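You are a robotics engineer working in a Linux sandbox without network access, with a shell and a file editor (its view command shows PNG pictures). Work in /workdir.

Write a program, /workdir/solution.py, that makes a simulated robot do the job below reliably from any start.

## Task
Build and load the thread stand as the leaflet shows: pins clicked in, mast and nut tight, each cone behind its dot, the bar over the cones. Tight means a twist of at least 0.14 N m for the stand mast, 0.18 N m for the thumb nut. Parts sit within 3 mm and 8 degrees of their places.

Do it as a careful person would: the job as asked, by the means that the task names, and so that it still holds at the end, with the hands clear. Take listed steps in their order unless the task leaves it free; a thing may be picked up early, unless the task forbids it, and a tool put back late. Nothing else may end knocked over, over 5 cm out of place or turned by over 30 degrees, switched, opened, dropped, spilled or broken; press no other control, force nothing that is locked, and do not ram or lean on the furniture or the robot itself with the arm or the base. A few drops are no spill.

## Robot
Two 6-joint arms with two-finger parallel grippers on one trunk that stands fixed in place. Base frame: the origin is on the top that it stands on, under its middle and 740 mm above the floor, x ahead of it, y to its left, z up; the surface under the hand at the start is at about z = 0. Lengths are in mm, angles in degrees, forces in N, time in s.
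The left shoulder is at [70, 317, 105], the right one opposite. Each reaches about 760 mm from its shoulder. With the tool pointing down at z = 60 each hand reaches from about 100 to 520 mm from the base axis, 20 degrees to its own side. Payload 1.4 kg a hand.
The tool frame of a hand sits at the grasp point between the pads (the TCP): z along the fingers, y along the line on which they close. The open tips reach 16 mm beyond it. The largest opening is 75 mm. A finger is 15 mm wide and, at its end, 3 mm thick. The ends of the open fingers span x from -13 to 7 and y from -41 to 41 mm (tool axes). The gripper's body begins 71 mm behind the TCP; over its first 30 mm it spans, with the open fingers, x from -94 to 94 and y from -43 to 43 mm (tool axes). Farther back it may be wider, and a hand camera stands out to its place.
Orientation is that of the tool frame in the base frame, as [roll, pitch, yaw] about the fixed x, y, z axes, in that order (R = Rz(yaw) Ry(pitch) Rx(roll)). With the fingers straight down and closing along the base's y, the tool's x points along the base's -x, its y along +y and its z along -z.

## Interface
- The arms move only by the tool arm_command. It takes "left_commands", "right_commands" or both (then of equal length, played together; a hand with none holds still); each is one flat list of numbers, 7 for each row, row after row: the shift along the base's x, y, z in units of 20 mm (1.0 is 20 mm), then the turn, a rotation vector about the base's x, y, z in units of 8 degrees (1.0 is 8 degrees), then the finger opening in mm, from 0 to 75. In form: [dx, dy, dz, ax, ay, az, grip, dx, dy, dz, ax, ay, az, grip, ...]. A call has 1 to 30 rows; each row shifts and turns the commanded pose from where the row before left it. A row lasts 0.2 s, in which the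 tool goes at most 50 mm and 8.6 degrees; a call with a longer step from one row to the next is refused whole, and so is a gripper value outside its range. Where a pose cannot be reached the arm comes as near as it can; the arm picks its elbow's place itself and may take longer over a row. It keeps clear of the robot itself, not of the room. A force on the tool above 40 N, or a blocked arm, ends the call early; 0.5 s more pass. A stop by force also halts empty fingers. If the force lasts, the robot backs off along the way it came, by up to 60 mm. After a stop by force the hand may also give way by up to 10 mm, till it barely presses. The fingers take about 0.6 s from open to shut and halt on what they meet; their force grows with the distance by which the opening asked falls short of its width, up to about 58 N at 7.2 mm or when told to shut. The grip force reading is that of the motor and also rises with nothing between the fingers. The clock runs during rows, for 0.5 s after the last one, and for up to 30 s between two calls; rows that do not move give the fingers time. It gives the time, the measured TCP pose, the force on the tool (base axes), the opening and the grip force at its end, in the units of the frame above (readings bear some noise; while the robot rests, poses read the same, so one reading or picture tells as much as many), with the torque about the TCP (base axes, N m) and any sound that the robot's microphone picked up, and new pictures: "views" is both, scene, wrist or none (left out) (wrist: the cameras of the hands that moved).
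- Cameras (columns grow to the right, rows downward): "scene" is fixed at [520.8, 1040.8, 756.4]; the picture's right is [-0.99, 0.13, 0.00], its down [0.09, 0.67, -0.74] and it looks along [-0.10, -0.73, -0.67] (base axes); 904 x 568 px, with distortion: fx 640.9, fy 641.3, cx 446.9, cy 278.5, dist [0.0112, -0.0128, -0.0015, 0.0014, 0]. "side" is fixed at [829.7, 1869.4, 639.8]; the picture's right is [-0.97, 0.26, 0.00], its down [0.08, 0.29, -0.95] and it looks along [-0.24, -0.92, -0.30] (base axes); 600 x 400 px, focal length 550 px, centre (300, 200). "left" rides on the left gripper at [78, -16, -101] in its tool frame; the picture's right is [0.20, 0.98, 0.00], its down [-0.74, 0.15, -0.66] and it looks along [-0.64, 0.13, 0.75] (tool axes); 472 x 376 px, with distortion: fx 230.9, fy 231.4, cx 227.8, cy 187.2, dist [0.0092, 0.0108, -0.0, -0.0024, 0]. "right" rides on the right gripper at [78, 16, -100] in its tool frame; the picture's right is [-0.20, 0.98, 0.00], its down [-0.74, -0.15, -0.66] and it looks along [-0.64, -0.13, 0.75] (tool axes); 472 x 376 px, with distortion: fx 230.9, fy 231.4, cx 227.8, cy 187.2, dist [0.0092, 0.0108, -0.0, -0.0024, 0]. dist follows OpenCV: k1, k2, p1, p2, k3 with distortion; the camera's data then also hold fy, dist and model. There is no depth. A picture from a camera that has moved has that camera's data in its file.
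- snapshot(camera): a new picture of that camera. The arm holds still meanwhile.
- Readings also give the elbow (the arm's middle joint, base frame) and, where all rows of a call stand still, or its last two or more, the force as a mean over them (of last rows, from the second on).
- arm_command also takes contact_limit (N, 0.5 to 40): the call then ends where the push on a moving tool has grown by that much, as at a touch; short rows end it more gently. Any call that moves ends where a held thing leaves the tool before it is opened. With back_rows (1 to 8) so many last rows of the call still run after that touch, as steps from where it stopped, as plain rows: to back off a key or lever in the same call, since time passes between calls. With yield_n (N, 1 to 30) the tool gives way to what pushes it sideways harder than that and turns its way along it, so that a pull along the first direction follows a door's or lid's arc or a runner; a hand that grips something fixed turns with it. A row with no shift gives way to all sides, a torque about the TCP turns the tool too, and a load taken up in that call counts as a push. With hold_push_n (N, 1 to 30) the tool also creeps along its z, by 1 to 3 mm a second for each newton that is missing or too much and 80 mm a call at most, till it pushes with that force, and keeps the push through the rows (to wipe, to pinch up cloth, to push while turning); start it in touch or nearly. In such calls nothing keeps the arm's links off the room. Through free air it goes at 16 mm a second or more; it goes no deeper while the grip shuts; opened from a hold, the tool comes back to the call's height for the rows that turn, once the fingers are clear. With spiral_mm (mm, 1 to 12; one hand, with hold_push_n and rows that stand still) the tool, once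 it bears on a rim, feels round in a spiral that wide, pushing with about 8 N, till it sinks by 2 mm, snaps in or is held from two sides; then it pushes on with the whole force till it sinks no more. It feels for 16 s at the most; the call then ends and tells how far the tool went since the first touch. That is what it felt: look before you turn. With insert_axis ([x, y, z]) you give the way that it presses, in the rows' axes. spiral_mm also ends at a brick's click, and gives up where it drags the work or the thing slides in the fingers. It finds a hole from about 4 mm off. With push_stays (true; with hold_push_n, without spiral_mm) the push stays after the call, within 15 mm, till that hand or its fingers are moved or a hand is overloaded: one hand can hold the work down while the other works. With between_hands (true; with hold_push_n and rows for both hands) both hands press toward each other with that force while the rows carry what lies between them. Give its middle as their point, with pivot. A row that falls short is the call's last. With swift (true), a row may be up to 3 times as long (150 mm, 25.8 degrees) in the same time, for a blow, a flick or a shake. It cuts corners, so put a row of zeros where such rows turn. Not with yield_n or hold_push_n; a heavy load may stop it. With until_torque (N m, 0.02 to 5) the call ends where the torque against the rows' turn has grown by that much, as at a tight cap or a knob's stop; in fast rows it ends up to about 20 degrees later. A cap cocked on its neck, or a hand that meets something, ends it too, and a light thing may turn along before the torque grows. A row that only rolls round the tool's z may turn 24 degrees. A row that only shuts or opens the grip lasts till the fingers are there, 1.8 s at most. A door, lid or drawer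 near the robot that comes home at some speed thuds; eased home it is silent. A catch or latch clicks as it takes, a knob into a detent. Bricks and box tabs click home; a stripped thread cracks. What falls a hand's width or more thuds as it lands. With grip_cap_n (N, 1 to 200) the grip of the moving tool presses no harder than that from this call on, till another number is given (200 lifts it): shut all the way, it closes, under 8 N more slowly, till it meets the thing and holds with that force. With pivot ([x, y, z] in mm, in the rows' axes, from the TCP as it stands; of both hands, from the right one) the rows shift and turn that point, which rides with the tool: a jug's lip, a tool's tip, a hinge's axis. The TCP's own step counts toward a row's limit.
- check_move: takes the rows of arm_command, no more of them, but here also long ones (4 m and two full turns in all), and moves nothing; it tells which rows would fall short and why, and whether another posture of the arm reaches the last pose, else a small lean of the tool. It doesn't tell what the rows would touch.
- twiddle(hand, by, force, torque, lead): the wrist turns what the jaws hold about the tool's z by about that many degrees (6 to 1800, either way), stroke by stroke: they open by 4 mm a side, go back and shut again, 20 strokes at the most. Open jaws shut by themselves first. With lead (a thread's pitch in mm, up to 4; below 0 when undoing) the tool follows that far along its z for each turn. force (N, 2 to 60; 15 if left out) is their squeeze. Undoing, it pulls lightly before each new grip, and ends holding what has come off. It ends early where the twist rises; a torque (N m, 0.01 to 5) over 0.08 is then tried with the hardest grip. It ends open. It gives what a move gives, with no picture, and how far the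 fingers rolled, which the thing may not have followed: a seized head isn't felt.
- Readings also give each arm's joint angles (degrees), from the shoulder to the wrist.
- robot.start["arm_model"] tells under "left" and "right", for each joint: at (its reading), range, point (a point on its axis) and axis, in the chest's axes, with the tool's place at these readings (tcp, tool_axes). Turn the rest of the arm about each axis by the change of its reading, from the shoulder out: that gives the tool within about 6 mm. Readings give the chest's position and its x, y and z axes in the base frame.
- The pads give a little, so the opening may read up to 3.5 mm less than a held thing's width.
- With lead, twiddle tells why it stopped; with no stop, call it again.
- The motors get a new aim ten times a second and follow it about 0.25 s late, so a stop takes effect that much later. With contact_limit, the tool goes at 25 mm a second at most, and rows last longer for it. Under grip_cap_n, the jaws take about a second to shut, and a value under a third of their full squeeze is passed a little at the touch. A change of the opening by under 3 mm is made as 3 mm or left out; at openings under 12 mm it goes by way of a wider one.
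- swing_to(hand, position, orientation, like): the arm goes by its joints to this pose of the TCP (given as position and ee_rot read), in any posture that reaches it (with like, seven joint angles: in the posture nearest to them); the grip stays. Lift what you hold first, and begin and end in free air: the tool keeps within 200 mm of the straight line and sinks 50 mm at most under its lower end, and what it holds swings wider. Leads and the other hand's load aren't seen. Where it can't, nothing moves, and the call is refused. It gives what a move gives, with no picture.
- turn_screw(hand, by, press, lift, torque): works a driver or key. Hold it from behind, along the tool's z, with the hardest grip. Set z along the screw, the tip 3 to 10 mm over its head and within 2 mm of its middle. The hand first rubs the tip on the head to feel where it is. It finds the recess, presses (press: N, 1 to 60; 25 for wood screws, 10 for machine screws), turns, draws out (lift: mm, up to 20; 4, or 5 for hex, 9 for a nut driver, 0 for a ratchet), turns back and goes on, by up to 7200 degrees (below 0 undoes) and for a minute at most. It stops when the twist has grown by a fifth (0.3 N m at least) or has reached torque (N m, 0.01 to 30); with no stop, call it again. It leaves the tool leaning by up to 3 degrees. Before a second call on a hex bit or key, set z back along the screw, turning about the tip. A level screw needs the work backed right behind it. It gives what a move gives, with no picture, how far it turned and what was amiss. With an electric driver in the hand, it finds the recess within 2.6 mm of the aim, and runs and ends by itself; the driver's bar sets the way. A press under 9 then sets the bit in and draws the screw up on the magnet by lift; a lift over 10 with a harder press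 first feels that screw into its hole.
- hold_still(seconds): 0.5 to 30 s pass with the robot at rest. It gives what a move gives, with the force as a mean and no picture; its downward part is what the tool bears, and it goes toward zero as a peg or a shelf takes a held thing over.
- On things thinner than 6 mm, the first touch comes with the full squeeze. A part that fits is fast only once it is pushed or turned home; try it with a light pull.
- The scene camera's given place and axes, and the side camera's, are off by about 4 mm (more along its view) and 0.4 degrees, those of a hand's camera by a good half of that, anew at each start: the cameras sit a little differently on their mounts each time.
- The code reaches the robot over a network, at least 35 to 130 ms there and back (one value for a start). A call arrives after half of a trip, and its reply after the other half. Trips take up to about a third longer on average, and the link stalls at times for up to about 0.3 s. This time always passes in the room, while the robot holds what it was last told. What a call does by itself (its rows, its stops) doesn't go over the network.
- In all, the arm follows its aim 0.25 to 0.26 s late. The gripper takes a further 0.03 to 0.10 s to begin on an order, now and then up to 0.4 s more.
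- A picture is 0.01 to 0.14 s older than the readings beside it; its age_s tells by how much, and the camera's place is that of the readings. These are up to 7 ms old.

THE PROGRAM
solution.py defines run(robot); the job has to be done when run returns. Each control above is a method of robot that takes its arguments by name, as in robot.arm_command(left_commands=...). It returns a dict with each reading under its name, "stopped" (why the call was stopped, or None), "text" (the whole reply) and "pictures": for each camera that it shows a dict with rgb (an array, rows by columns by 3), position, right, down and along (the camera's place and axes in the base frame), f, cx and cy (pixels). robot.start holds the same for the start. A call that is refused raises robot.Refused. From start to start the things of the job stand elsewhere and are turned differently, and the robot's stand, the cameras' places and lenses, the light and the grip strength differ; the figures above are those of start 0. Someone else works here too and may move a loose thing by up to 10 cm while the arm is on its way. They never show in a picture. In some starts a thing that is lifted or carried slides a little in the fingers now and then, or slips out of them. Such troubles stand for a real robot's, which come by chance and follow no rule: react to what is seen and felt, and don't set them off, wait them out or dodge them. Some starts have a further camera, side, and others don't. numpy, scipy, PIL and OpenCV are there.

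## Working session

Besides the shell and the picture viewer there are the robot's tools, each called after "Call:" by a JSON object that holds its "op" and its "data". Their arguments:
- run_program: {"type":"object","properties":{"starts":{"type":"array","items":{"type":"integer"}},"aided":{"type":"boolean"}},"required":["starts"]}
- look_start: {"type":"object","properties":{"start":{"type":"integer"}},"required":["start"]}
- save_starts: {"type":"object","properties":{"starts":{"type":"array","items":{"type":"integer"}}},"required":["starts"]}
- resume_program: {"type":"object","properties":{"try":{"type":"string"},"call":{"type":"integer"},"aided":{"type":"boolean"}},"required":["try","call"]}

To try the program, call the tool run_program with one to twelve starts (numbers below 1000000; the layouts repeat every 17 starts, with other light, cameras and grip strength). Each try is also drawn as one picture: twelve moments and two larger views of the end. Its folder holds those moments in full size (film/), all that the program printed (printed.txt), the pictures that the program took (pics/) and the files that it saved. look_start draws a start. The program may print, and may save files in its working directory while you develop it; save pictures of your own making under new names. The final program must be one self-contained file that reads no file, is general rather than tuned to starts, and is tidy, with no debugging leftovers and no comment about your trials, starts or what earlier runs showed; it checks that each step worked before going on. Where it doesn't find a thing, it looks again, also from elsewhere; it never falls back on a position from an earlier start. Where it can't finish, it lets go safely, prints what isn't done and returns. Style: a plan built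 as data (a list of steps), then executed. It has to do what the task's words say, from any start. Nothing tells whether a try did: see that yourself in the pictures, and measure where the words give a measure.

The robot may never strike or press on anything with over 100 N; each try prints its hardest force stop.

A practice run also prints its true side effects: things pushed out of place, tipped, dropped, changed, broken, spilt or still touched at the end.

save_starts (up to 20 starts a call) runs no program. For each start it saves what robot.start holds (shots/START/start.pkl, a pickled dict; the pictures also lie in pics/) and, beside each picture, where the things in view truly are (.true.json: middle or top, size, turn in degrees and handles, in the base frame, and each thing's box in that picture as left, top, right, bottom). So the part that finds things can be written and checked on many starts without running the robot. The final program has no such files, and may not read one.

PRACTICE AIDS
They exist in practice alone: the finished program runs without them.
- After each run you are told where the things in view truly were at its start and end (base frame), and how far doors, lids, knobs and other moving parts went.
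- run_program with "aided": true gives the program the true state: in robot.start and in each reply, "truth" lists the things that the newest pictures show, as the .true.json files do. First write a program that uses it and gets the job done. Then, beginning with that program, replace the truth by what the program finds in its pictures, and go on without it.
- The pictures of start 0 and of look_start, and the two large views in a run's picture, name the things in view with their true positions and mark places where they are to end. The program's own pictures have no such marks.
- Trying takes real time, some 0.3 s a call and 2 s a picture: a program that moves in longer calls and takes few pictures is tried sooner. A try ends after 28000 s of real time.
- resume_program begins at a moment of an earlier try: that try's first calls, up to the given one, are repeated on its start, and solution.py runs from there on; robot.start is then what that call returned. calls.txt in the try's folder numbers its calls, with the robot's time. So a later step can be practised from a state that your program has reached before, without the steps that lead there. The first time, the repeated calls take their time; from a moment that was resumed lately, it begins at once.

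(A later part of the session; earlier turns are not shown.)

```bash
cd /workdir && cat dev/src/40_vision.py dev/src/45_find.py
```

```text
# ---------------------------------------------------------------- seeing

WOOD = np.array([128.0, 95.0, 65.0])
HUES = [("wood", 0.28, -0.35), ("wood", 0.19, -0.2), ("grey", 0, 0), ("grey", 0.07, -0.17),
        ("mint", -0.22, -0.06), ("yellow", 0.15, -1.2), ("green", -0.8, -0.7), ("red", 1.3, 0),
        ("blue", -0.5, 0.6), ("blue", -0.25, 0.4), ("pink", 0.65, 0.22)]
HAND_SHADOW = 165.0  # this near to a hand's camera, white things may look darker than their ground
TONES = ["wood", "grey", "white", "dark", "mint", "pink", *THREAD_COLOURS]


def camera_pose(picture):
    u, _, vt = np.linalg.svd(np.array([picture[k] for k in ("right", "down", "along")], float).T)
    return pose(picture["position"], u @ vt)


class View:
    """A picture, with the frame of its camera and what blocks its sight."""

    def __init__(self, picture, camera, balls):
        self.camera, self.balls = camera, balls
        self.focal = np.array([picture["f"], picture.get("fy", picture["f"])])
        self.centre = np.array([picture["cx"], picture["cy"]])
        self.lens = np.array(picture.get("dist", np.zeros(5)), float)
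        self.image = cv2.GaussianBlur(picture["rgb"].astype(np.float32), (0, 0), 0.7)
        self.size = np.array(self.image.shape[1::-1])
        self.covered = np.zeros(self.image.shape[:2], np.uint8)
        self.labels, self.maps, self.support = None, {}, {}

    def pose(self):
        return self.camera.pose()

    def pixels(self, local):
        depth = np.maximum(local[..., 2], 1.0)
        x, y = local[..., 0] / depth, local[..., 1] / depth
        r2 = np.minimum(x * x + y * y, 4)
        k1, k2, p1, p2, k3 = self.lens
        grow = 1 + r2 * (k1 + r2 * (k2 + r2 * k3)) + 2 * (p1 * y + p2 * x)
        return np.stack([x * grow + p2 * r2, y * grow + p1 * r2], -1) * self.focal + self.centre

    def project(self, points):
        return self.pixels(carry(inv(self.pose()), points))

    def silhouette(self, pieces):
        """The mask of the convex hulls of sets of points, with a rim."""
        mask, to_local = np.zeros(self.image.shape[:2], np.uint8), inv(self.pose())
        for piece in pieces:
            local = carry(to_local, piece)
            if (local[:, 2] > 1).any():
                corners = self.pixels(local).clip(-3000, 3000).round().astype(np.int32)
                cv2.fillConvexPoly(mask, cv2.convexHull(corners), 1)
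        return cv2.dilate(mask, np.ones((7, 7), np.uint8))

    def lookup(self, array, uv):
        u, v = np.moveaxis(np.clip(uv + 0.5, 0, self.size - 1).astype(int), -1, 0)
        return array[v, u]

    def inside(self, uv):
        return ((uv > 3) & (uv < self.size - 4)).all(-1)

    def behind_robot(self, points):
        eye = self.pose()[:3, 3]
        centres, rays = self.balls[:, :3] - eye, unit(points - eye)
        along = rays @ centres.T
        miss = (centres ** 2).sum(1) - along ** 2
        return ((miss < self.balls[:, 3] ** 2) & (along > 0)
                & (along < norm(points - eye)[:, None])).any(1)

    def hidden(self, things=()):
        """The mask of all that the robot and the given things hide."""
        mask = self.covered | self.silhouette(carry(thing.pose(), piece) for thing in things
                                              for piece in thing.shape.hulls)
        local = carry(inv(self.pose()), self.balls[:, :3])
        for uv, depth, radius in zip(self.pixels(local), local[:, 2], self.balls[:, 3]):
            if depth > 2 * radius:
                cv2.circle(mask, uv.clip(-4000, 4000).astype(int).tolist(),
                           int(self.focal[0] * (radius + 3) / depth), 1, -1)
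        return mask

    def balance(self, gain):
        """Bring the table's wood to its usual colour; returns the gain, for views without wood."""
        x, y = np.meshgrid(np.arange(100, 620, 8.0), np.arange(-500, 500, 8.0))
        uv = self.project(np.c_[x.ravel(), y.ravel(), 0 * x.ravel()])
        r, g, b = colours = self.lookup(self.image, uv[self.inside(uv)]).T
        wood = (r > 1.14 * g) & (r < 1.8 * g) & (g > 1.14 * b) & (g < 2.2 * b)
        if wood.sum() > 150:
            gain = WOOD / np.median(colours[:, wood], 1)
        self.image *= gain.astype(np.float32)
        return gain

    def tones(self):
        """Each pixel's index in TONES."""
        if self.labels is None:
            r, g, b = np.moveaxis(np.log(self.image + 8), -1, 0)
            nearest = np.argmin([(r - g - x) ** 2 + (b - g - y) ** 2 for _, x, y in HUES], 0)
            self.labels = np.array([TONES.index(hue[0]) for hue in HUES], np.int8)[nearest]
            level, grey = self.image.max(2), self.labels == TONES.index("grey")
            self.labels[grey & (level > 125)] = TONES.index("white")
            self.labels[grey & (level < 85) | (level < 35)] = TONES.index("dark")
        return self.labels

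    def wood_edges(self):
        """How much of an edge there is at each pixel, away from the coloured and white things."""
        if "edges" not in self.maps:
            level = np.log(self.image.mean(2) + 8)
            slope = np.hypot(cv2.Sobel(level, -1, 1, 0), cv2.Sobel(level, -1, 0, 1))
            gaudy = ~np.isin(self.tones(), [TONES.index(t) for t in ("wood", "grey", "dark")])
            gaudy = cv2.morphologyEx(gaudy.astype(np.uint8), cv2.MORPH_OPEN, np.ones((4, 4)))
            slope[cv2.dilate(gaudy, np.ones((7, 7))) > 0] = 0.1
            self.maps["edges"] = cv2.GaussianBlur(slope.clip(0, 0.5), (0, 0), 1)
        return self.maps["edges"]


def strength(difference, contrast):
    """How well colour steps from outside to inside an edge agree with its tone."""
    signed = (difference * contrast).sum(-1)
    return np.where(contrast.any(-1), signed, norm(difference) * 0.8)


class Edges:
    """The outline points of a group of things that a view shows."""

    def __init__(self, view, group, others):
        self.view, self.group = view, group
        eye = view.pose()[:3, 3]
        rows, owner = [], []
        for k, thing in enumerate(group):
            T = thing.pose()
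            local_eye = carry(inv(T), eye)
            found = thing.outline(local_eye, 4 * max(norm(local_eye), 110) / view.focal[0])
            if thing.shape:
                near = found[:, :3] + 1.2 * unit(found[:, 6:9])
                far = near + 60 * unit(near - local_eye)
                found = found[(found[:, 12] == 0) | ~thing.shape.blocks(near, far)
                              | ~found[:, 9:12].any(1)]
            points = carry(T, found[:, :3])
            uv = view.project(points)
            keep = view.inside(uv) & ((points - eye) @ view.pose()[:3, 2] > 20)
            if thing.shape:
                keep &= (view.lookup(view.covered, uv) == 0) & ~view.behind_robot(points)
            rows.append(np.c_[found, points, found[:, 3:6] @ T[:3, :3].T,
                              found[:, 6:9] @ T[:3, :3].T][keep])
            owner += [k] * keep.sum()
        rows, owner = np.vstack(rows), np.array(owner, int)
        for thing in others:
            if len(rows):
                to_local = inv(thing.pose())
                free = ~thing.shape.blocks(carry(to_local, rows[:, 13:16]), carry(to_local, eye))
                rows, owner = rows[free], owner[free]
        self.local, self.contrast, self.owner = rows[:, :3], rows[:, 9:12], owner
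        self.on_rim = rows[:, 12] == 0
        points = rows[:, 13:16]
        self.contrast[(self.contrast > 0).all(1) & (norm(points - eye) < HAND_SHADOW)] = 0
        uv = view.project(points)
        self.normal = unit(view.project(points + 0.1 * rows[:, 16:19]) - uv)[:, ::-1] * [1, -1]
        outward = view.project(points + 0.1 * rows[:, 19:22]) - uv
        self.normal *= np.where((outward * self.normal).sum(1) < 0, -1, 1)[:, None]

    def __len__(self):
        return len(self.owner)

    def points(self):
        poses = np.array([thing.pose() for thing in self.group])[self.owner]
        return np.einsum("nij,nj->ni", poses[:, :3, :3], self.local) + poses[:, :3, 3]

    def slopes(self):
        """How each point's pixel moves with each error of the belief."""
        view, points = self.view, self.points()
        T = view.pose()
        local = carry(inv(T), points)
        by_point = (T[:3, :2].T - (local[:, :2] / local[:, 2:])[:, :, None] * T[:3, 2]) \
            * (view.focal / local[:, 2:])[:, :, None]
        by_twist = np.concatenate([by_point, np.cross(points[:, None], by_point)], 2)
        own = view.camera.twists()
        out = np.zeros((len(self), 2, own.shape[1]))
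        for k, thing in enumerate(self.group):
            out[self.owner == k] = by_twist[self.owner == k] @ (thing.twists() - own)
        return out

    def agreement(self, uv, width, pick=slice(None)):
        """The share of the points that lie on a fitting colour step, for trial sets of pixels."""
        step = width * self.normal[pick]
        difference = (self.view.lookup(self.view.image, uv - step)
                      - self.view.lookup(self.view.image, uv + step))
        return np.clip(strength(difference, self.contrast[pick]) / 45, -0.3, 1).mean(-1)

    def search(self, reach):
        """The picture's edge next to each point: its pixel, its offset and a weight."""
        uv = self.view.project(self.points())
        s = np.arange(-reach - 1, reach + 1.01, 0.5)
        line = (uv[:, None] + s[:, None] * self.normal[:, None]).astype(np.float32)
        colours = cv2.remap(self.view.image, line, None, cv2.INTER_CUBIC,
                            borderMode=cv2.BORDER_REPLICATE)
        g = strength(colours[:, :-2] - colours[:, 2:], self.contrast[:, None])
        peak = (g[:, 1:-1] >= g[:, 2:]) & (g[:, 1:-1] > g[:, :-2]) & (g[:, 1:-1] > 2.5)
        merit = peak * np.sqrt(g[:, 1:-1].clip(0)) * np.exp(-(s[2:-2] / reach) ** 2)
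        best, row = merit.argmax(1), np.arange(len(uv))
        a, b, c = (g[row, best + k] for k in range(3))
        offset = s[best + 2] + np.clip(0.25 * (a - c) / np.minimum(a - 2 * b + c, -1e-6), -0.3, 0.3)
        weight = np.clip(b / 12, 0, 1) * (merit.max(1) > 0)
        return uv + offset[:, None] * self.normal, offset, weight

    def support(self):
        """For each thing of the group: its number of points, and the share that lie on edges. The
        sides of a slab would fit anywhere along it, so its holes have to fit as well."""
        if not len(self):
            return [(0, 0.0)] * len(self.group)
        _, offset, weight = self.search(2)
        good = (np.abs(offset) < 1.1) & (weight > 0.3)
        out = []
        for k, thing in enumerate(self.group):
            own, holes = good[self.owner == k], good[(self.owner == k) & self.on_rim]
            share = own.sum() / max(len(own), 1)
            if len(holes) >= 20 and thing.shape and thing.shape.slabs:
                share = min(share, holes.mean() * 1.5)
            out.append((len(own), share))
        return out


def rough_fit(edges, cov, limit):
    """Try the errors that move the outline most on a grid; returns the best, and the grid's step."""
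    pick = slice(None, None, max(1, len(edges) // 200))
    slopes = edges.slopes()[pick]
    values, vectors = np.linalg.eigh(cov)
    root = vectors * np.sqrt(values.clip(0))
    across = np.einsum("nk,nkj->nj", edges.normal[pick], slopes) @ root
    values, vectors = np.linalg.eigh(across.T @ across / len(across))
    sizes, modes = np.sqrt(values[:-5:-1].clip(1e-9)), root @ vectors[:, :-5:-1]
    reach, step = np.minimum(3 * sizes, limit), 1.2
    while np.prod(2 * (reach / step).astype(int) + 1) > 4000:
        step *= 1.15
    grid = np.array(list(itertools.product(*(np.arange(-n, n + 1) for n in
                                             (reach / step).astype(int))))) * step / sizes
    uv = edges.view.project(edges.points()[pick]) + np.einsum("nkj,hj->hnk", slopes @ modes, grid)
    merit = edges.agreement(uv, 0.6 + 0.8 * step, pick) - 0.008 * (grid ** 2).sum(1)
    return modes @ grid[merit.argmax()], step


def fit(belief, view, group, others, needed=0.5, leeway=1000.0):
    """Update the belief from the group's outline in a view, if enough of it lies on edges.
    The outline is sought within leeway mm. Returns each thing's number of visible outline points and
    the share of them on edges."""
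    edges = Edges(view, group, others)
    if len(edges) < 15:
        return [(0, 0.0)] * len(group)
    saved, cov = belief.save(), belief.cov
    total, step = np.zeros(len(cov)), np.inf
    limit = leeway * view.focal[0] / np.median(norm(edges.points() - view.pose()[:3, 3]))
    for _ in range(3):
        if step > 2 and len(edges) >= 15:
            change, step = rough_fit(edges, cov, min(limit, 2.5 * step))
            belief.nudge(change)
            total += change
            edges = Edges(view, group, others)
    for k, reach in enumerate((5, 4, 3, 2.5, 2, 1.5)):
        if len(edges) < 15:
            belief.restore(saved)
            return [(0, 0.0)] * len(group)
        target, _, weight = edges.search(reach)
        H = np.einsum("nk,nkj->nj", edges.normal, edges.slopes())
        miss = ((target - view.project(edges.points())) * edges.normal).sum(1)
        change = np.zeros(len(cov))
        for _ in range(3):
            weighted = H.T * weight / (1 + ((miss - H @ change) / (0.3 * reach)) ** 2)
            gain = cov @ np.linalg.inv(np.eye(len(cov)) + weighted @ H @ cov)
            change = gain @ (weighted @ (miss + H @ total)) - total
        belief.nudge(change)
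        total += change
        if k in (1, 3):
            edges = Edges(view, group, others)
    support = edges.support()
    if sum(n * share for n, share in support) < needed * len(edges):
        belief.restore(saved)
    else:
        belief.cov = (gain + gain.T) / 2
    return support


# ---------------------------------------------------------------- finding things anew

CELL = 4.0
MAP_X, MAP_Y = np.meshgrid(np.arange(-80, 880, CELL), np.arange(-760, 760, CELL), indexing="ij")
# A thing's tone, level cuts through it, and a rim round it that shows the bare table; cuts and rim
# are given as (z, half width, half length or 0 if round).
CUTS = {"plate": ("mint", [(12, 56, 168)], (0, 70, 183)),
        "bar": ("white", [(8, 8, 146)], (0, 20, 160)),
        "cone": (None, [(15, 22, 0), (50, 20, 0), (85, 17, 0)], (0, 36, 0)),
        "holder": ("white", [(2, 25, 0), (20, 13, 0), (37, 11, 0)], (0, 36, 0)),
        "cushion": ("pink", [(25, 11, 0)], (0, 28, 0)),
        "nut": ("dark", [(6, 10, 0), (15, 10, 0)], (0, 24, 0)),
        "mast": ("dark", [(138, 8, 0), (150, 8, 0)], (144, 30, 0))}


def stencil(half_width, half_length, yaw, rim=False):
    """Weights that average a map over a disc or a turned rectangle, or one side of its rim."""
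    reach = int(np.hypot(half_width, half_length) / CELL) + 3
    x, y = CELL * np.mgrid[-reach:reach + 1, -reach:reach + 1]
    c, s, _ = towards(yaw)
    across, along = c * x + s * y, c * y - s * x
    depth = (np.maximum(np.abs(across) - half_width, np.abs(along) - half_length)
             if half_length else np.hypot(x, y) - half_width)
    weights = (np.abs(depth - CELL) <= CELL) & (across > 0) if rim else depth <= 0
    return weights.astype(np.float32) / weights.sum()


class Search:
    """What some views show where the things that are known leave them free."""

    def __init__(self, views, known):
        self.views = [(view, np.where(view.hidden(known), -1, view.tones())) for view in views]

    def evidence(self, z, values, otherwise):
        """The mean worth of the tones that the views show at each cell of a level plane."""
        table = np.array([values.get(tone, otherwise) for tone in TONES] + [0], np.float32)
        total, count = 0, 0.3
        for view, tones in self.views:
            if z not in view.maps:
                local = carry(inv(view.pose()), np.stack([MAP_X, MAP_Y, 0 * MAP_X + z], -1))
                uv = view.pixels(local)
                index = view.lookup(np.arange(tones.size).reshape(tones.shape), uv)
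                view.maps[z] = np.where(view.inside(uv) & (local[..., 2] > 30), index, -1)
            shown = np.append(tones, -1)[view.maps[z]]
            total, count = total + table[shown], count + (shown >= 0)
        return (total / count).astype(np.float32)

    def places(self, kind, colour=None, count=8):
        """The poses on the table at which the views' tones best suit a thing."""
        tone, cuts, rim = CUTS[kind]
        tone = tone or colour
        worth = {tone: 1, "wood": -1, "grey": 0.7 if tone == "white" else 0.2}
        layers = [self.evidence(z, worth, -0.2) for z, *_ in cuts]
        ground = self.evidence(rim[0], {tone: -1, "wood": 1}, -0.2)
        best, best_yaw = np.full(MAP_X.shape, -9.0), np.zeros(MAP_X.shape)
        for yaw in range(0, 180, 3) if rim[2] else [0]:
            inner = np.mean([cv2.filter2D(layer, -1, stencil(*cut[1:], yaw))
                             for layer, cut in zip(layers, cuts)], 0)
            sides = [cv2.filter2D(ground, -1, stencil(*rim[1:], yaw + turn, True))
                     for turn in range(0, 360, 180 if rim[2] else 90)]
            outer = np.min(sides, 0) + np.mean(sides, 0)
            merit = np.where((inner > 0.1) & (MAP_X > -20), inner + 0.4 * outer, -9)
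            best_yaw[merit > best] = yaw
            best = np.maximum(best, merit)
        found = []
        while len(found) < count and best.max() > 0.15:
            k = np.unravel_index(best.argmax(), best.shape)
            found.append(pose((MAP_X[k], MAP_Y[k], 0), yaw=best_yaw[k]))
            best[np.hypot(MAP_X - MAP_X[k], MAP_Y - MAP_Y[k]) < 30] = -9
        return found

    def racks(self):
        """For each likely collar of the mast, the turns of the rack that suit the edges best."""
        marks = [(x, y, z) for x in (-24.3, 24.3) for y in range(-110, 111, 20) for z in (0, 9.5)]
        marks += [(x, y, z) for x in (-5, 5) for y in RACK_PINS for z in (18, 26, 50, 65, 80, 90)]
        found = []
        for T in self.places("mast", count=4):
            poses = [T @ pose(yaw=yaw) @ pose((0, -RACK_MAST, 0)) for yaw in range(0, 360, 2)]
            points, merit = np.array([carry(P, marks) for P in poses]), 0
            for view, tones in self.views:
                uv = view.project(points)
                seen = view.inside(uv) & (view.lookup(tones, uv) >= 0)
                merit += (view.lookup(view.wood_edges(), uv) * seen).sum(1) / (seen.sum(1) + 20)
            peaks = np.flatnonzero((merit > np.roll(merit, 1)) & (merit >= np.roll(merit, -1)))
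            found += [(merit[k], poses[k]) for k in peaks]
        return [T for _, T in sorted(found, key=lambda pair: -pair[0])[:6]]

    def dots(self, T):
        """The thread colour at each dot of a plate at T, and how many samples showed it."""
        votes = np.zeros((len(STATIONS), len(TONES) + 1))
        for (view, tones), x, y in itertools.product(self.views, (-4, 0, 4), (-4, 0, 4)):
            uv = view.project(carry(T, [(DOT_X + x, at + y, PLATE_TOP) for at in STATIONS]))
            votes[range(len(STATIONS)), view.lookup(tones, uv)] += view.inside(uv)
        votes[:, TONES.index("red")] += votes[:, TONES.index("pink")]
        order = max(itertools.permutations(THREAD_COLOURS),
                    key=lambda o: sum(v[TONES.index(c)] for v, c in zip(votes, o)))
        return order, np.array([v[TONES.index(c)] for v, c in zip(votes, order)])
```

```bash
cd /workdir && cat dev/src/50_world.py dev/src/60_move.py
```

```text
# ---------------------------------------------------------------- the robot and its surroundings

LOOSE = [("holder", None)] * 4 + [("cone", c) for c in THREAD_COLOURS] \
    + [("bar", None), ("nut", None), ("cushion", None)]
IN_RACK = [("mast", pose((0, RACK_MAST, RACK_FLOOR)), spread(0.6, 0.1, 0.7))] \
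    + [("pin", pose((0, y, RACK_FLOOR)), spread(0.5, 0.1, 1)) for y in RACK_PINS]
LEAFLET_ON_EASEL = pose((-55, 0, 130), rot((0, -60 * DEG, 0)))


class Arm:
    """An arm's read joint angles (q), those it was told (aim), and where its tool truly is."""

    def __init__(self, belief, side, start):
        self.side, self.held, self.grip, self.parked = side, None, OPEN, False
        self.spin = 0.0  # from which side of the held thing the hand reaches
        self.refuge = None  # the pose in free air from which the hand went to its work
        self.joints = Joints(belief, side)
        self.read(start)
        self.tool = Frame(belief, self.joints, pose(), spread(1, 1, 0.3, 0.3))
        mount = inv(self.joints.pose()) @ camera_pose(start["pictures"][side])
        self.camera = Frame(belief, self.tool, mount, spread(2, 3.5, 0.25, 0.25))
        self.aim = self.q.copy()
        self.lag, self.way, self.doubt = FRICTION_LAG.copy(), np.zeros(6), 1.0

    def angles_in(self, reply):
        R = Rotation.from_euler("xyz", reply[f"{self.side}_ee_rot"], degrees=True).as_matrix()
        q = inverse(self.side, pose(reply[f"{self.side}_position"], R))[0]
        coarse = np.delete(reply[f"{self.side}_joint angles"], 2)
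        return q if np.abs(q - coarse).max() < 1.5 else coarse

    def read(self, reply):
        self.q, self.gap = self.angles_in(reply), reply[f"{self.side}_finger_gap"]
        self.force = np.array(reply[f"{self.side}_force"])
        self.torque = np.array(reply[f"{self.side}_torque"])
        self.joints.update(self.q)

    def angles_for(self, T):
        """The readings at which the tool truly is at these poses."""
        T = inv(self.joints.base.value) @ T @ inv(self.tool.value)
        return inverse(self.side, T) - self.joints.error()

    def tool_at(self, q):
        T = forward(self.side, q + self.joints.error())[0]
        return self.joints.base.value @ T @ self.tool.value

    def give(self, q, push):
        """How far the joints give way when the TCP presses down with a force."""
        T, points, axes = (a[0] for a in forward(self.side, q + self.joints.error()))
        return push * np.cross(T[:3, 3] - points, axes)[:, 2] / 1000 / STIFFNESS

    def learn(self, miss, way, moved):
        """Adapt to the sag and friction that made the joints miss their goal; the more so, the
        farther they have moved."""
        self.doubt += 0.06 + min(moved / 25, 1)
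        self.doubt /= self.doubt + 1
        self.aim = self.aim - self.doubt * miss * np.abs(way)
        self.lag = np.clip(self.lag + 0.07 * miss * way, 0.6 * FRICTION_LAG, 1.8 * FRICTION_LAG)

    def balls_at(self, q, hand):
        """The given balls of the hand followed by those of the links, for rows of readings."""
        T, points, axes = forward(self.side, q + self.joints.error())
        T = self.joints.base.value @ T @ self.tool.value
        points += (carry(self.joints.base.value, points) - points) * np.c_[[0, 0, 0.5, 1, 1, 1]]
        centres = hand[:, :3] @ T[:, :3, :3].transpose(0, 2, 1) + T[:, None, :3, 3]
        radii = np.broadcast_to(hand[:, 3:], (len(T), len(hand), 1))
        return np.concatenate([np.dstack([centres, radii]), link_balls(points, axes, self.side)], 1)

    def balls(self):
        return np.vstack([self.balls_at(self.q, hand_balls(self.side, self.gap))[0],
                          foot_balls(self.side)])


class World:
    """Keeps track of the robot and the things from readings and pictures."""

    def __init__(self, robot):
        self.robot, self.belief, self.sounds, start = robot, Belief(), "", robot.start
        self.arms = {side: Arm(self.belief, side, start) for side in SIGN}
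        self.table = Frame(self.belief, None, pose(), spread(12, yaw=0.6))
        self.scene = Frame(self.belief, self.table, camera_pose(start["pictures"]["scene"]),
                           spread(4, 7, 0.4, 0.4))
        self.gains = {name: np.ones(3) for name in start["pictures"]}
        self.things, self.plate, self.rack, self.dots, self.lost = [], None, None, None, None
        for side, arm in self.arms.items():
            view = self.view(side, start["pictures"][side])
            fit(self.belief, view, [Fingers(arm.tool, arm.gap)], [])

    def call(self, control, **arguments):
        try:
            reply = getattr(self.robot, control)(**arguments)
        except self.robot.Refused as refusal:
            raise Trouble(f"the robot refused a call ({refusal})") from refusal
        self.sounds += str(reply.get("heard", ""))
        if "left_position" in reply:
            for arm in self.arms.values():
                arm.read(reply)
        return reply

    def other(self, arm):
        return self.arms["left" if arm.side == "right" else "right"]

    def all(self, kind, colour=None):
        return [t for t in self.things if t.kind == kind and t.colour == colour]

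    def add(self, kind, parent, value, sigma, colour=None):
        self.things.append(Thing(self.belief, kind, parent, value, sigma, colour))
        return self.things[-1]

    def view(self, name, picture):
        arm = self.arms.get(name)
        balls = np.vstack([POLE_BALLS] + [a.balls() for a in self.arms.values() if a is not arm])
        view = View(picture, arm.camera if arm else self.scene, balls)
        if arm:
            view.covered = view.silhouette(carry(arm.tool.pose(), piece)
                                           for piece in hand_outlines(name, arm.gap))
        self.gains[name] = view.balance(self.gains[name])
        return view

    def look(self, name, picture=None):
        """Take a picture and learn from it; view.support tells how well each thing fitted."""
        picture = picture or self.call("snapshot", camera=name)["pictures"][name]
        view = self.view(name, picture)
        for thing in self.things:
            if thing.parent is self.table:
                self.belief.loosen(thing.index, spread(0.1, yaw=0.03))
        self.match(view, [t for t in self.things if t.kind != "easel" and t is not self.lost], 0.4)
        if name in self.arms:
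            if self.arms[name].held:
                self.follow_slide(view, self.arms[name])
            view.camera = Fixed(self.table, view.pose())
        note("look", name, view)  # DBG
        return view

    def follow_slide(self, view, arm):
        thing = arm.held
        for sigma, gain in ((spread(z=7), 0.05), (spread(2, 6, 3, 3 * bool(thing.shape.slabs)), 0.14)):
            self.reconsider(view, thing, sigma, gain, arm)

    def reconsider(self, view, thing, sigma, gain, arm=None):
        """Take a thing, maybe in an arm's hand, to have shifted if that suits a view clearly better."""
        saved, (count, share) = self.belief.save(), view.support[thing]
        needed, points = max(share + gain, 0.62), count * share + 2.5
        before = thing.value  # DBG
        self.belief.loosen(thing.index, sigma)
        if arm:
            self.centre_in_hand(arm)
        (count, share), = fit(self.belief, view, [thing], self.things, needed)
        if share >= needed and count * share > points:
            note("SLID", thing.name, view.support[thing][1], share, inv(before) @ thing.value)  # DBG
            view.support[thing] = count, share
        else:
            self.belief.restore(saved)

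    def centre_in_hand(self, arm):
        """Learn that the pads hold the thing midway between them and square to them."""
        thing = arm.held
        pinch = carry(inv(thing.value), (0, 0, 0))
        points = [(0, 0, pinch[2] - 40), (0, 0, pinch[2] + 40)]
        if thing.shape.slabs:
            points += [(0, 40, pinch[2])]
        across = thing.value[1, :3]
        slopes = np.zeros((len(points), len(self.belief.cov)))
        slopes[:, thing.index] = [np.r_[across, np.cross(p, across)] for p in points]
        self.belief.observe(slopes, -carry(thing.value, points)[:, 1], 0.4)

    def match(self, view, group, needed, leeway=1000.0):
        support = fit(self.belief, view, group, self.things, needed, leeway) if group else []
        view.support.update(zip(group, support))
        return support

    def trial(self, views, group, needed=0.55, leeway=10.0):
        """Fit a group to views; returns its number of visible outline points and the share of
        them that lie on edges, both counted over the views that show it best."""
        ranked = sorted(views, key=lambda view: -len(Edges(view, group, self.things)))[:3]
        for view in ranked:
            self.match(view, group, needed, leeway)
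        support = [s for view in ranked for s in Edges(view, group, self.things).support()]
        count = sum(n for n, _ in support)
        return count, sum(n * share for n, share in support) / max(count, 1)

    def best_of(self, views, group, poses, needed=0.62, enough=0.85):
        """Move the first of a group to that one of the poses from which the group fits best."""
        best, kept, saved = needed, None, self.belief.save()
        for T in poses:
            group[0].put(self.table, inv(self.table.pose()) @ T,
                         spread(40, 0.1, 0.03, 4 * bool(group[0].shape.slabs)))
            count, share = self.trial(views, group)
            if count >= 25 and share > best:
                best, kept = share, self.belief.save()
            self.belief.restore(saved)
            if best > enough:
                break
        if kept:
            self.belief.restore(kept)
        return kept is not None

    def vacant(self, T, group):
        """Whether a thing could stand at T without cutting into others or the robot's feet."""
        point = carry(T, [(0, 0, 4)])
        feet = np.vstack([POLE_BALLS[:1], *(foot_balls(side)[:1] for side in SIGN)])
        return (norm(feet[:, :2] - point[:, :2]) > 60).all() and all(
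            other.shape.distance(carry(inv(other.pose()), point))[0] > 8
            for other in self.things if other not in group)

    def locate(self, views, thing, within=np.inf):
        """Look for a thing on the table; it keeps its old place if it is not found."""
        group = [thing] + [t for t in self.things if t.rides_on(thing)]
        search = Search(views, [t for t in self.things if t not in group])
        if thing.kind == "rack":
            known = [thing.pose()] if thing is self.rack else []
            return self.best_of(views, group, known + search.racks(), 0.5, 0.65)
        poses = [T for T in search.places(thing.kind, thing.colour)
                 if self.vacant(T, group) and norm(T[:2, 3] - thing.at()[:2]) < within]
        if thing.kind == "plate":
            poses = [T @ pose(yaw=yaw) for T in poses[:2] for yaw in (0, 180)]
            return self.best_of(views, group, poses, 0.65, 1)
        return self.best_of(views, group, poses[:5])

    def discover(self, views, kind, colour=None, riders=()):
        """Add a thing, with those that ride on it, if the views show one."""
        count = len(self.things)
        thing = self.add(kind, self.table, pose((0, 0, -500)), spread(), colour)
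        for rider, value, sigma in riders:
            self.add(rider, thing, value, sigma)
        if self.locate(views, thing):
            return thing
        while len(self.things) > count:
            gone = self.things.pop()
            for view in views:
                view.support.pop(gone, None)
            self.belief.drop_last()
        return None


# ---------------------------------------------------------------- keeping clear

BACK_OF_TABLE = 350.0  # in the plate's frame
TRAVEL_MARGIN = 18.0


class Space:
    """The room that one arm has with its fingers at some gap. With work (a thing and a pose for it),
    the empty hand is at that thing, and its fingertips may come close to what lies under it."""

    def __init__(self, world, arm, gap, floor=0.0, alone=False, work=None):
        self.arm, self.floor = arm, floor
        self.hand, poses = hand_balls(arm.side, gap), {t: t.pose() for t in world.things}
        if work:
            poses.update([work])
        elif arm.held:
            balls = arm.held.shape.balls()
            balls[:, :3] = carry(arm.held.value, balls[:, :3])
            self.hand = np.vstack([self.hand, balls])
            del poses[arm.held]
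        self.slack = np.r_[(self.hand[:, 2] > -10) * 9.0 * bool(work), np.zeros(LINK_BALLS)]
        self.solids = [(inv(T), t.shape, bool(work) and t.shape.distance(
            carry(inv(T), [work[1][:3, 3]]))[0] < 15) for t, T in poses.items()]
        self.back = inv(world.plate.pose())[0] if world.plate else np.zeros(4)
        other = world.other(arm)
        balls = shoulder_balls(other.side) if alone else other.balls()
        self.robot = np.vstack([POLE_BALLS + [0, 0, 0, 12], balls + [0, 0, 0, 24]])

    def clearance(self, q):
        """The least distance from anything, for rows of readings; -99 where out of range."""
        q = np.atleast_2d(q)
        out, valid = np.full(len(q), -99.0), joint_margin(q) > 1.5
        if not valid.any():
            return out
        balls = self.arm.balls_at(q[valid], self.hand)
        centres, radii = balls[..., :3].reshape(-1, 3), balls[..., 3].ravel()
        slack = np.tile(self.slack, len(balls))
        gaps = np.minimum(centres[:, 2] + slack,
                          BACK_OF_TABLE - centres @ self.back[:3] - self.back[3])
        for to_local, shape, under in self.solids:
            local = carry(to_local, centres)
            near = ((local[:, 2] < shape.height + radii + 40)
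                    & (norm(local[:, :2]) < shape.radius + radii + 40))
            if near.any():
                gaps[near] = np.minimum(gaps[near], shape.distance(local[near]) + under * slack[near])
        gaps = (gaps - radii).reshape(len(balls), -1)
        count = len(self.hand)
        hand = balls[:, :count]
        low = (hand[..., 2] - hand[..., 3] + self.slack[:count]).min(1) - self.floor
        outer = np.concatenate([hand[:, ::3], balls[:, count - 1:-3]], 1)
        apart = cdist(outer[..., :3].reshape(-1, 3), self.robot[:, :3]) - self.robot[:, 3]
        apart = (apart.min(1).reshape(len(balls), -1) - outer[..., 3]).min(1)
        foot = np.broadcast_to(foot_balls(self.arm.side), (len(balls), 2, 4))
        own = np.concatenate([balls[:, -10:], foot], 1)
        inner = (norm(hand[:, :, None, :3] - own[:, None, :, :3]) - hand[:, :, None, 3]
                 - own[:, None, :, 3]).min((1, 2))
        out[valid] = np.min([gaps.min(1), low, apart, inner], 0)
        return out

    def marks(self, q):
        """A few points of the arm, side by side, whose shift measures the length of a move."""
        balls = self.arm.balls_at(q, np.array([(0, 0, 0, 0), (80, 0, -100, 0), (0, 60, -60, 0)]))
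        return balls[:, [0, 1, 2, 5], :3].reshape(len(balls), -1) / 2

    def passable(self, a, b, margin, ends=(99, 99)):
        """Whether the straight way in joint space is clear; near tight ends less will do."""
        length = norm(np.diff(self.marks(np.linspace(a, b, 5)), axis=0)).sum()
        t = np.linspace(0, 1, 3 + int(length / 9))
        needed = np.minimum(margin, np.minimum(ends[0] - 1 + 0.12 * length * t,
                                               ends[1] - 1 + 0.12 * length * (1 - t)))
        q = a + t[:, None] * (b - a)
        return all((self.clearance(q[k::4]) > needed[k::4]).all() for k in (2, 0, 1, 3))

    def route(self, start, goal, rng, margin=TRAVEL_MARGIN):
        """The shortest clear chain of postures over a random road map, or None."""
        ends = self.clearance([start, goal])
        if self.passable(start, goal, margin, ends):
            return [goal]
        near = []
        for T in self.arm.tool_at(np.array([start, goal])):
            for k in range(70):
                by = rng.normal(size=3) * k * [0.8, 0.8, 0] + UP * rng.uniform(10, 50 + 2 * k)
                lean = -T[:3, 1] * rng.uniform(0, 0.5 * k) * DEG + UP * rng.normal() * k * 0.4 * DEG
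                near.append(shifted(turned(T, lean, T[:3, 3]), by))
        nodes = np.vstack([self.arm.angles_for(np.array(near)), postures(self.arm, rng, 250)])
        nodes = np.vstack([start, goal, nodes[self.clearance(nodes) > margin + 3]])
        ends = np.r_[ends, np.full(len(nodes), 99)]
        marks = self.marks(nodes)
        cost, clear = cdist(marks, marks) + 0.6 * cdist(nodes, nodes) + 25, set()
        cost *= 1 + cost / 3000
        for _ in range(500):
            length, before = dijkstra(cost, indices=1, return_predecessors=True)
            if not np.isfinite(length[0]):
                break
            chain = [0]
            while chain[-1] != 1:
                chain.append(before[chain[-1]])
            for a, b in zip(chain, chain[1:]):
                if (a, b) not in clear and not self.passable(*nodes[[a, b]], margin, ends[[a, b]]):
                    cost[a, b] = cost[b, a] = 0
                    break
                clear.add((a, b))
            else:
                return list(nodes[chain[1:]])
        return None


def postures(arm, rng, count, heights=(130, 380), reach=(170, 520)):
    """Random postures with the fingers' closing line level."""
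    azimuth = -SIGN[arm.side] * rng.uniform(-75, 100, count)
    poses = [tool_pose(arm_base(arm.side) * [1, 1, 0] + rng.uniform(*reach) * towards(a)
                       + UP * rng.uniform(*heights), a + rng.normal() * 35, rng.uniform(5, 65))
             for a in azimuth]
    q = arm.angles_for(np.array(poses))
    return q[(joint_margin(q) > 4) & (q[:, 1] > -40)]


# ---------------------------------------------------------------- moving

def rows_along(side, start, path, pace):
    """The angles at which the rows end that lead through a list of angles, easing in and out."""
    fine = np.vstack([start] + [np.linspace(a, b, 2 + int(np.abs(b - a).max() * 2))[1:]
                                for a, b in zip([start, *path], path)])
    T = forward(side, fine)[0]
    turns = Rotation.from_matrix(T[1:, :3, :3] @ T[:-1, :3, :3].transpose(0, 2, 1)).magnitude()
    steps = np.maximum(norm(np.diff(T[:, :3, 3], axis=0)), turns / DEG * 5.5)
    steps = np.maximum(steps, np.abs(np.diff(fine, axis=0)).max(1) * 4.5) + 1e-9
    way = np.r_[0, np.cumsum(steps)]
    middle = way[1:] - steps / 2
    speed = np.minimum(pace, np.sqrt(40 + 22 * np.minimum(middle, way[-1] - middle)))
    clock = np.r_[0, np.cumsum(steps / speed)]
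    ticks = np.linspace(0, clock[-1], 2 + int(clock[-1]))[1:]
    return np.stack([np.interp(ticks, clock, angles) for angles in fine.T], 1)


def commands(side, start, ends, grip):
    T = forward(side, np.vstack([start, ends]))[0]
    turns = Rotation.from_matrix(T[1:, :3, :3] @ T[:-1, :3, :3].transpose(0, 2, 1)).as_rotvec()
    rows = np.c_[np.diff(T[:, :3, 3], axis=0) / 20, turns / DEG / 8, np.full(len(ends), grip)]
    return {f"{side}_commands": rows.ravel().tolist()}


class Mover(World):
    """Moves the arms: along planned routes, along lines, and in fine steps."""

    def __init__(self, robot):
        super().__init__(robot)
        self.rng, self.busy = np.random.default_rng(0), self.arms["right"]

    def play(self, arm, ends, **options):
        """Command one row for each set of angles; returns why the robot stopped short, if it did."""
        self.busy = arm
        for k in range(0, len(ends), 30):
            part = ends[k:k + 30]
            reply = self.call("arm_command", **options, **commands(arm.side, arm.aim, part, arm.grip))
            arm.aim = part[-1]
            if reply["stopped"] or "out of reach" in reply["text"]:
                arm.aim = arm.q.copy()
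                return reply["stopped"] or "out of reach"
        return None

    def proceed(self, arm, ends):
        stop = self.play(arm, ends)
        if stop and arm.held and "left the tool" in stop:
            raise Slipped(arm.held)
        if stop:
            raise Trouble(f"the {arm.side} arm fell short ({stop})")

    def follow(self, arm, path, pace=40.0, push=None):
        """Go through a list of angles, leading each joint by the lag of its friction. With push,
        the hand is expected to bear on something, and presses down by that much."""
        aims, before, moved = [], arm.q, np.abs(path[-1] - arm.q).max()
        for q in path:
            way = np.sign(q - before) * (np.abs(q - before) > 0.04)
            arm.way, before = np.where(way, way, arm.way / 2), q
            aims.append(q + arm.lag * arm.way + arm.give(q, push or 0))
        self.proceed(arm, rows_along(arm.side, arm.aim, aims, pace))
        if push is None:
            arm.learn((path[-1] - arm.q).clip(-1.5, 1.5), way, moved)

    def set_grip(self, arm, gap, **options):
        arm.grip = float(np.clip(gap, 0, OPEN))
        self.play(arm, arm.aim[None], **options)

    def relax(self, arm):
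        """Stop pressing and twisting."""
        arm.way = np.zeros(6)
        self.play(arm, rows_along(arm.side, arm.aim, [arm.q], 20))

    def line(self, arm, T):
        """Readings along the straight line from the tool's pose to T."""
        start = arm.tool.pose()
        count = 1 + int(norm(T[:3, 3] - start[:3, 3]) / 10 + angle_between(start, T) / 4)
        q = arm.angles_for(np.array([blend(start, T, (k + 1) / count) for k in range(count)]))
        if joint_margin(q).min() < 0:
            raise Trouble(f"the {arm.side} arm cannot reach along its line")
        return q

    def steer(self, arm, T, pace=12.0, push=None):
        self.follow(arm, self.line(arm, T), pace, push)

    def alight(self, arm, T):
        """Come down to T with a run-up in every joint, so that their friction acts the same way
        each time, and as it will on the way further down."""
        q, above = arm.angles_for(np.array([T, shifted(T, 2 * UP)]))
        self.follow(arm, [above + 0.25 * np.sign(above - q), q], 7)

    def settle(self, arm, T, within, height):
        """Steer until the tool is that near to T, sideways and in height, or nearly so."""
        for leniency in np.linspace(1, 2.2, 9):
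            miss = T[:3, 3] - arm.tool.at()
            note("  settle", miss, angle_between(T, arm.tool.pose()))  # DBG
            if max(norm(miss[:2]) / within, abs(miss[2]) / height,
                   angle_between(T, arm.tool.pose()) / 2) < leniency:
                return
            self.steer(arm, T)
        raise Trouble(f"the {arm.side} hand does not get to its place")

    def travel(self, arm, goal, gap=None, floor=0.0):
        """Go to a posture by a clear route; the other arm makes way if it has to."""
        gap = min(arm.gap, OPEN) if gap is None else gap
        for attempt in range(4):
            space = Space(self, arm, max(gap, arm.gap), floor=floor)
            apart = Space(self, arm, max(gap, arm.gap), floor=floor, alone=True)
            if attempt == 1 or space.clearance(goal) < min(apart.clearance(goal)[0], 35):
                self.make_way(self.other(arm), arm, goal, floor)
                space = Space(self, arm, max(gap, arm.gap), floor=floor)
            path = space.route(arm.q, goal, self.rng, TRAVEL_MARGIN - 3 * attempt)
            if path:
                arm.parked, arm.refuge = False, None
                if not arm.held:
                    arm.grip = gap
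                self.follow(arm, path, 28 if arm.held else 42)
                arm.refuge = arm.tool.pose()
                return
        raise Blocked(f"there is no clear way for the {arm.side} arm")

    def make_way(self, arm, user, goal, floor=0.0):
        """Draw an arm back to a posture far from where the other one is and wants to be."""
        space = Space(self, arm, arm.gap, floor=floor)
        q = postures(arm, self.rng, 400, (240, 320), (170, 300))
        wanted = user.balls_at(np.linspace(user.q, goal, 4), hand_balls(user.side, OPEN)[::-6])
        mine = arm.balls_at(q, space.hand[::-6])[:, :-3, :3]
        apart = cdist(mine.reshape(-1, 3), wanted[..., :3].reshape(-1, 3)).min(1).reshape(len(q), -1)
        merit = (apart.min(1).clip(0, 330) + 0.3 * apart.clip(0, 330).mean(1) - 0.5 * np.abs(q[:, 0] - 10)
                 - 0.4 * np.abs(q[:, 4] - 90) - 0.3 * np.abs(q[:, 5])
                 + 20 * (space.clearance(q) - TRAVEL_MARGIN - 12).clip(None, 0))
        for k in np.argsort(-merit)[:3]:
            path = space.route(arm.q, q[k], self.rng)
            if path:
                arm.refuge = None
                self.follow(arm, path)
                arm.parked = True
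                return

    def rise(self, arm):
        """Lift a hand from its first pose to above all that stands on the table."""
        T, base = arm.tool.pose(), arm_base(arm.side)
        azimuth = bearing(T[:3, 3] - base)
        lifted = tool_pose(T[:3, 3] + 55 * UP, bearing(-T[:3, 0]), 18)
        high = tool_pose(base * [1, 1, 0] + 290 * towards(azimuth) + 265 * UP, azimuth, 35)
        self.follow(arm, [*self.line(arm, lifted), arm.angles_for(high)[0]], 25)

    def vantage(self, arms, points, worth, floor=0.0):
        """The arm and posture from which a hand's camera sees the most worth of some points."""
        best = (0, None, None)
        for arm in arms:
            q = postures(arm, self.rng, 500, (max(floor, 60) + 30, 330), (150, 460))
            q = q[Space(self, arm, arm.gap, floor=floor).clearance(q) > TRAVEL_MARGIN + 4]
            for angles, T in zip(q, arm.tool_at(q) @ arm.camera.value):
                merit = worth @ sight(T, points) / (1 + norm(angles - arm.q) / 900)
                best = max(best, (merit, arm, angles), key=lambda entry: entry[0])
        return best[1:]


def sight(camera, points):
    """How well a hand's camera shows points, in the part of its picture clear of the fingers."""
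    x, y, z = carry(inv(camera), points).T
    rays = points - camera[:3, 3]
    steep = np.clip(-unit(rays)[:, 2] / 0.6, 0, 1)
    return ((np.abs(x) < 0.9 * z) & (y > -0.7 * z) & (y < -0.2 * z)) * steep \
        * np.clip(380 / norm(rays), 0, 1) ** 2
```

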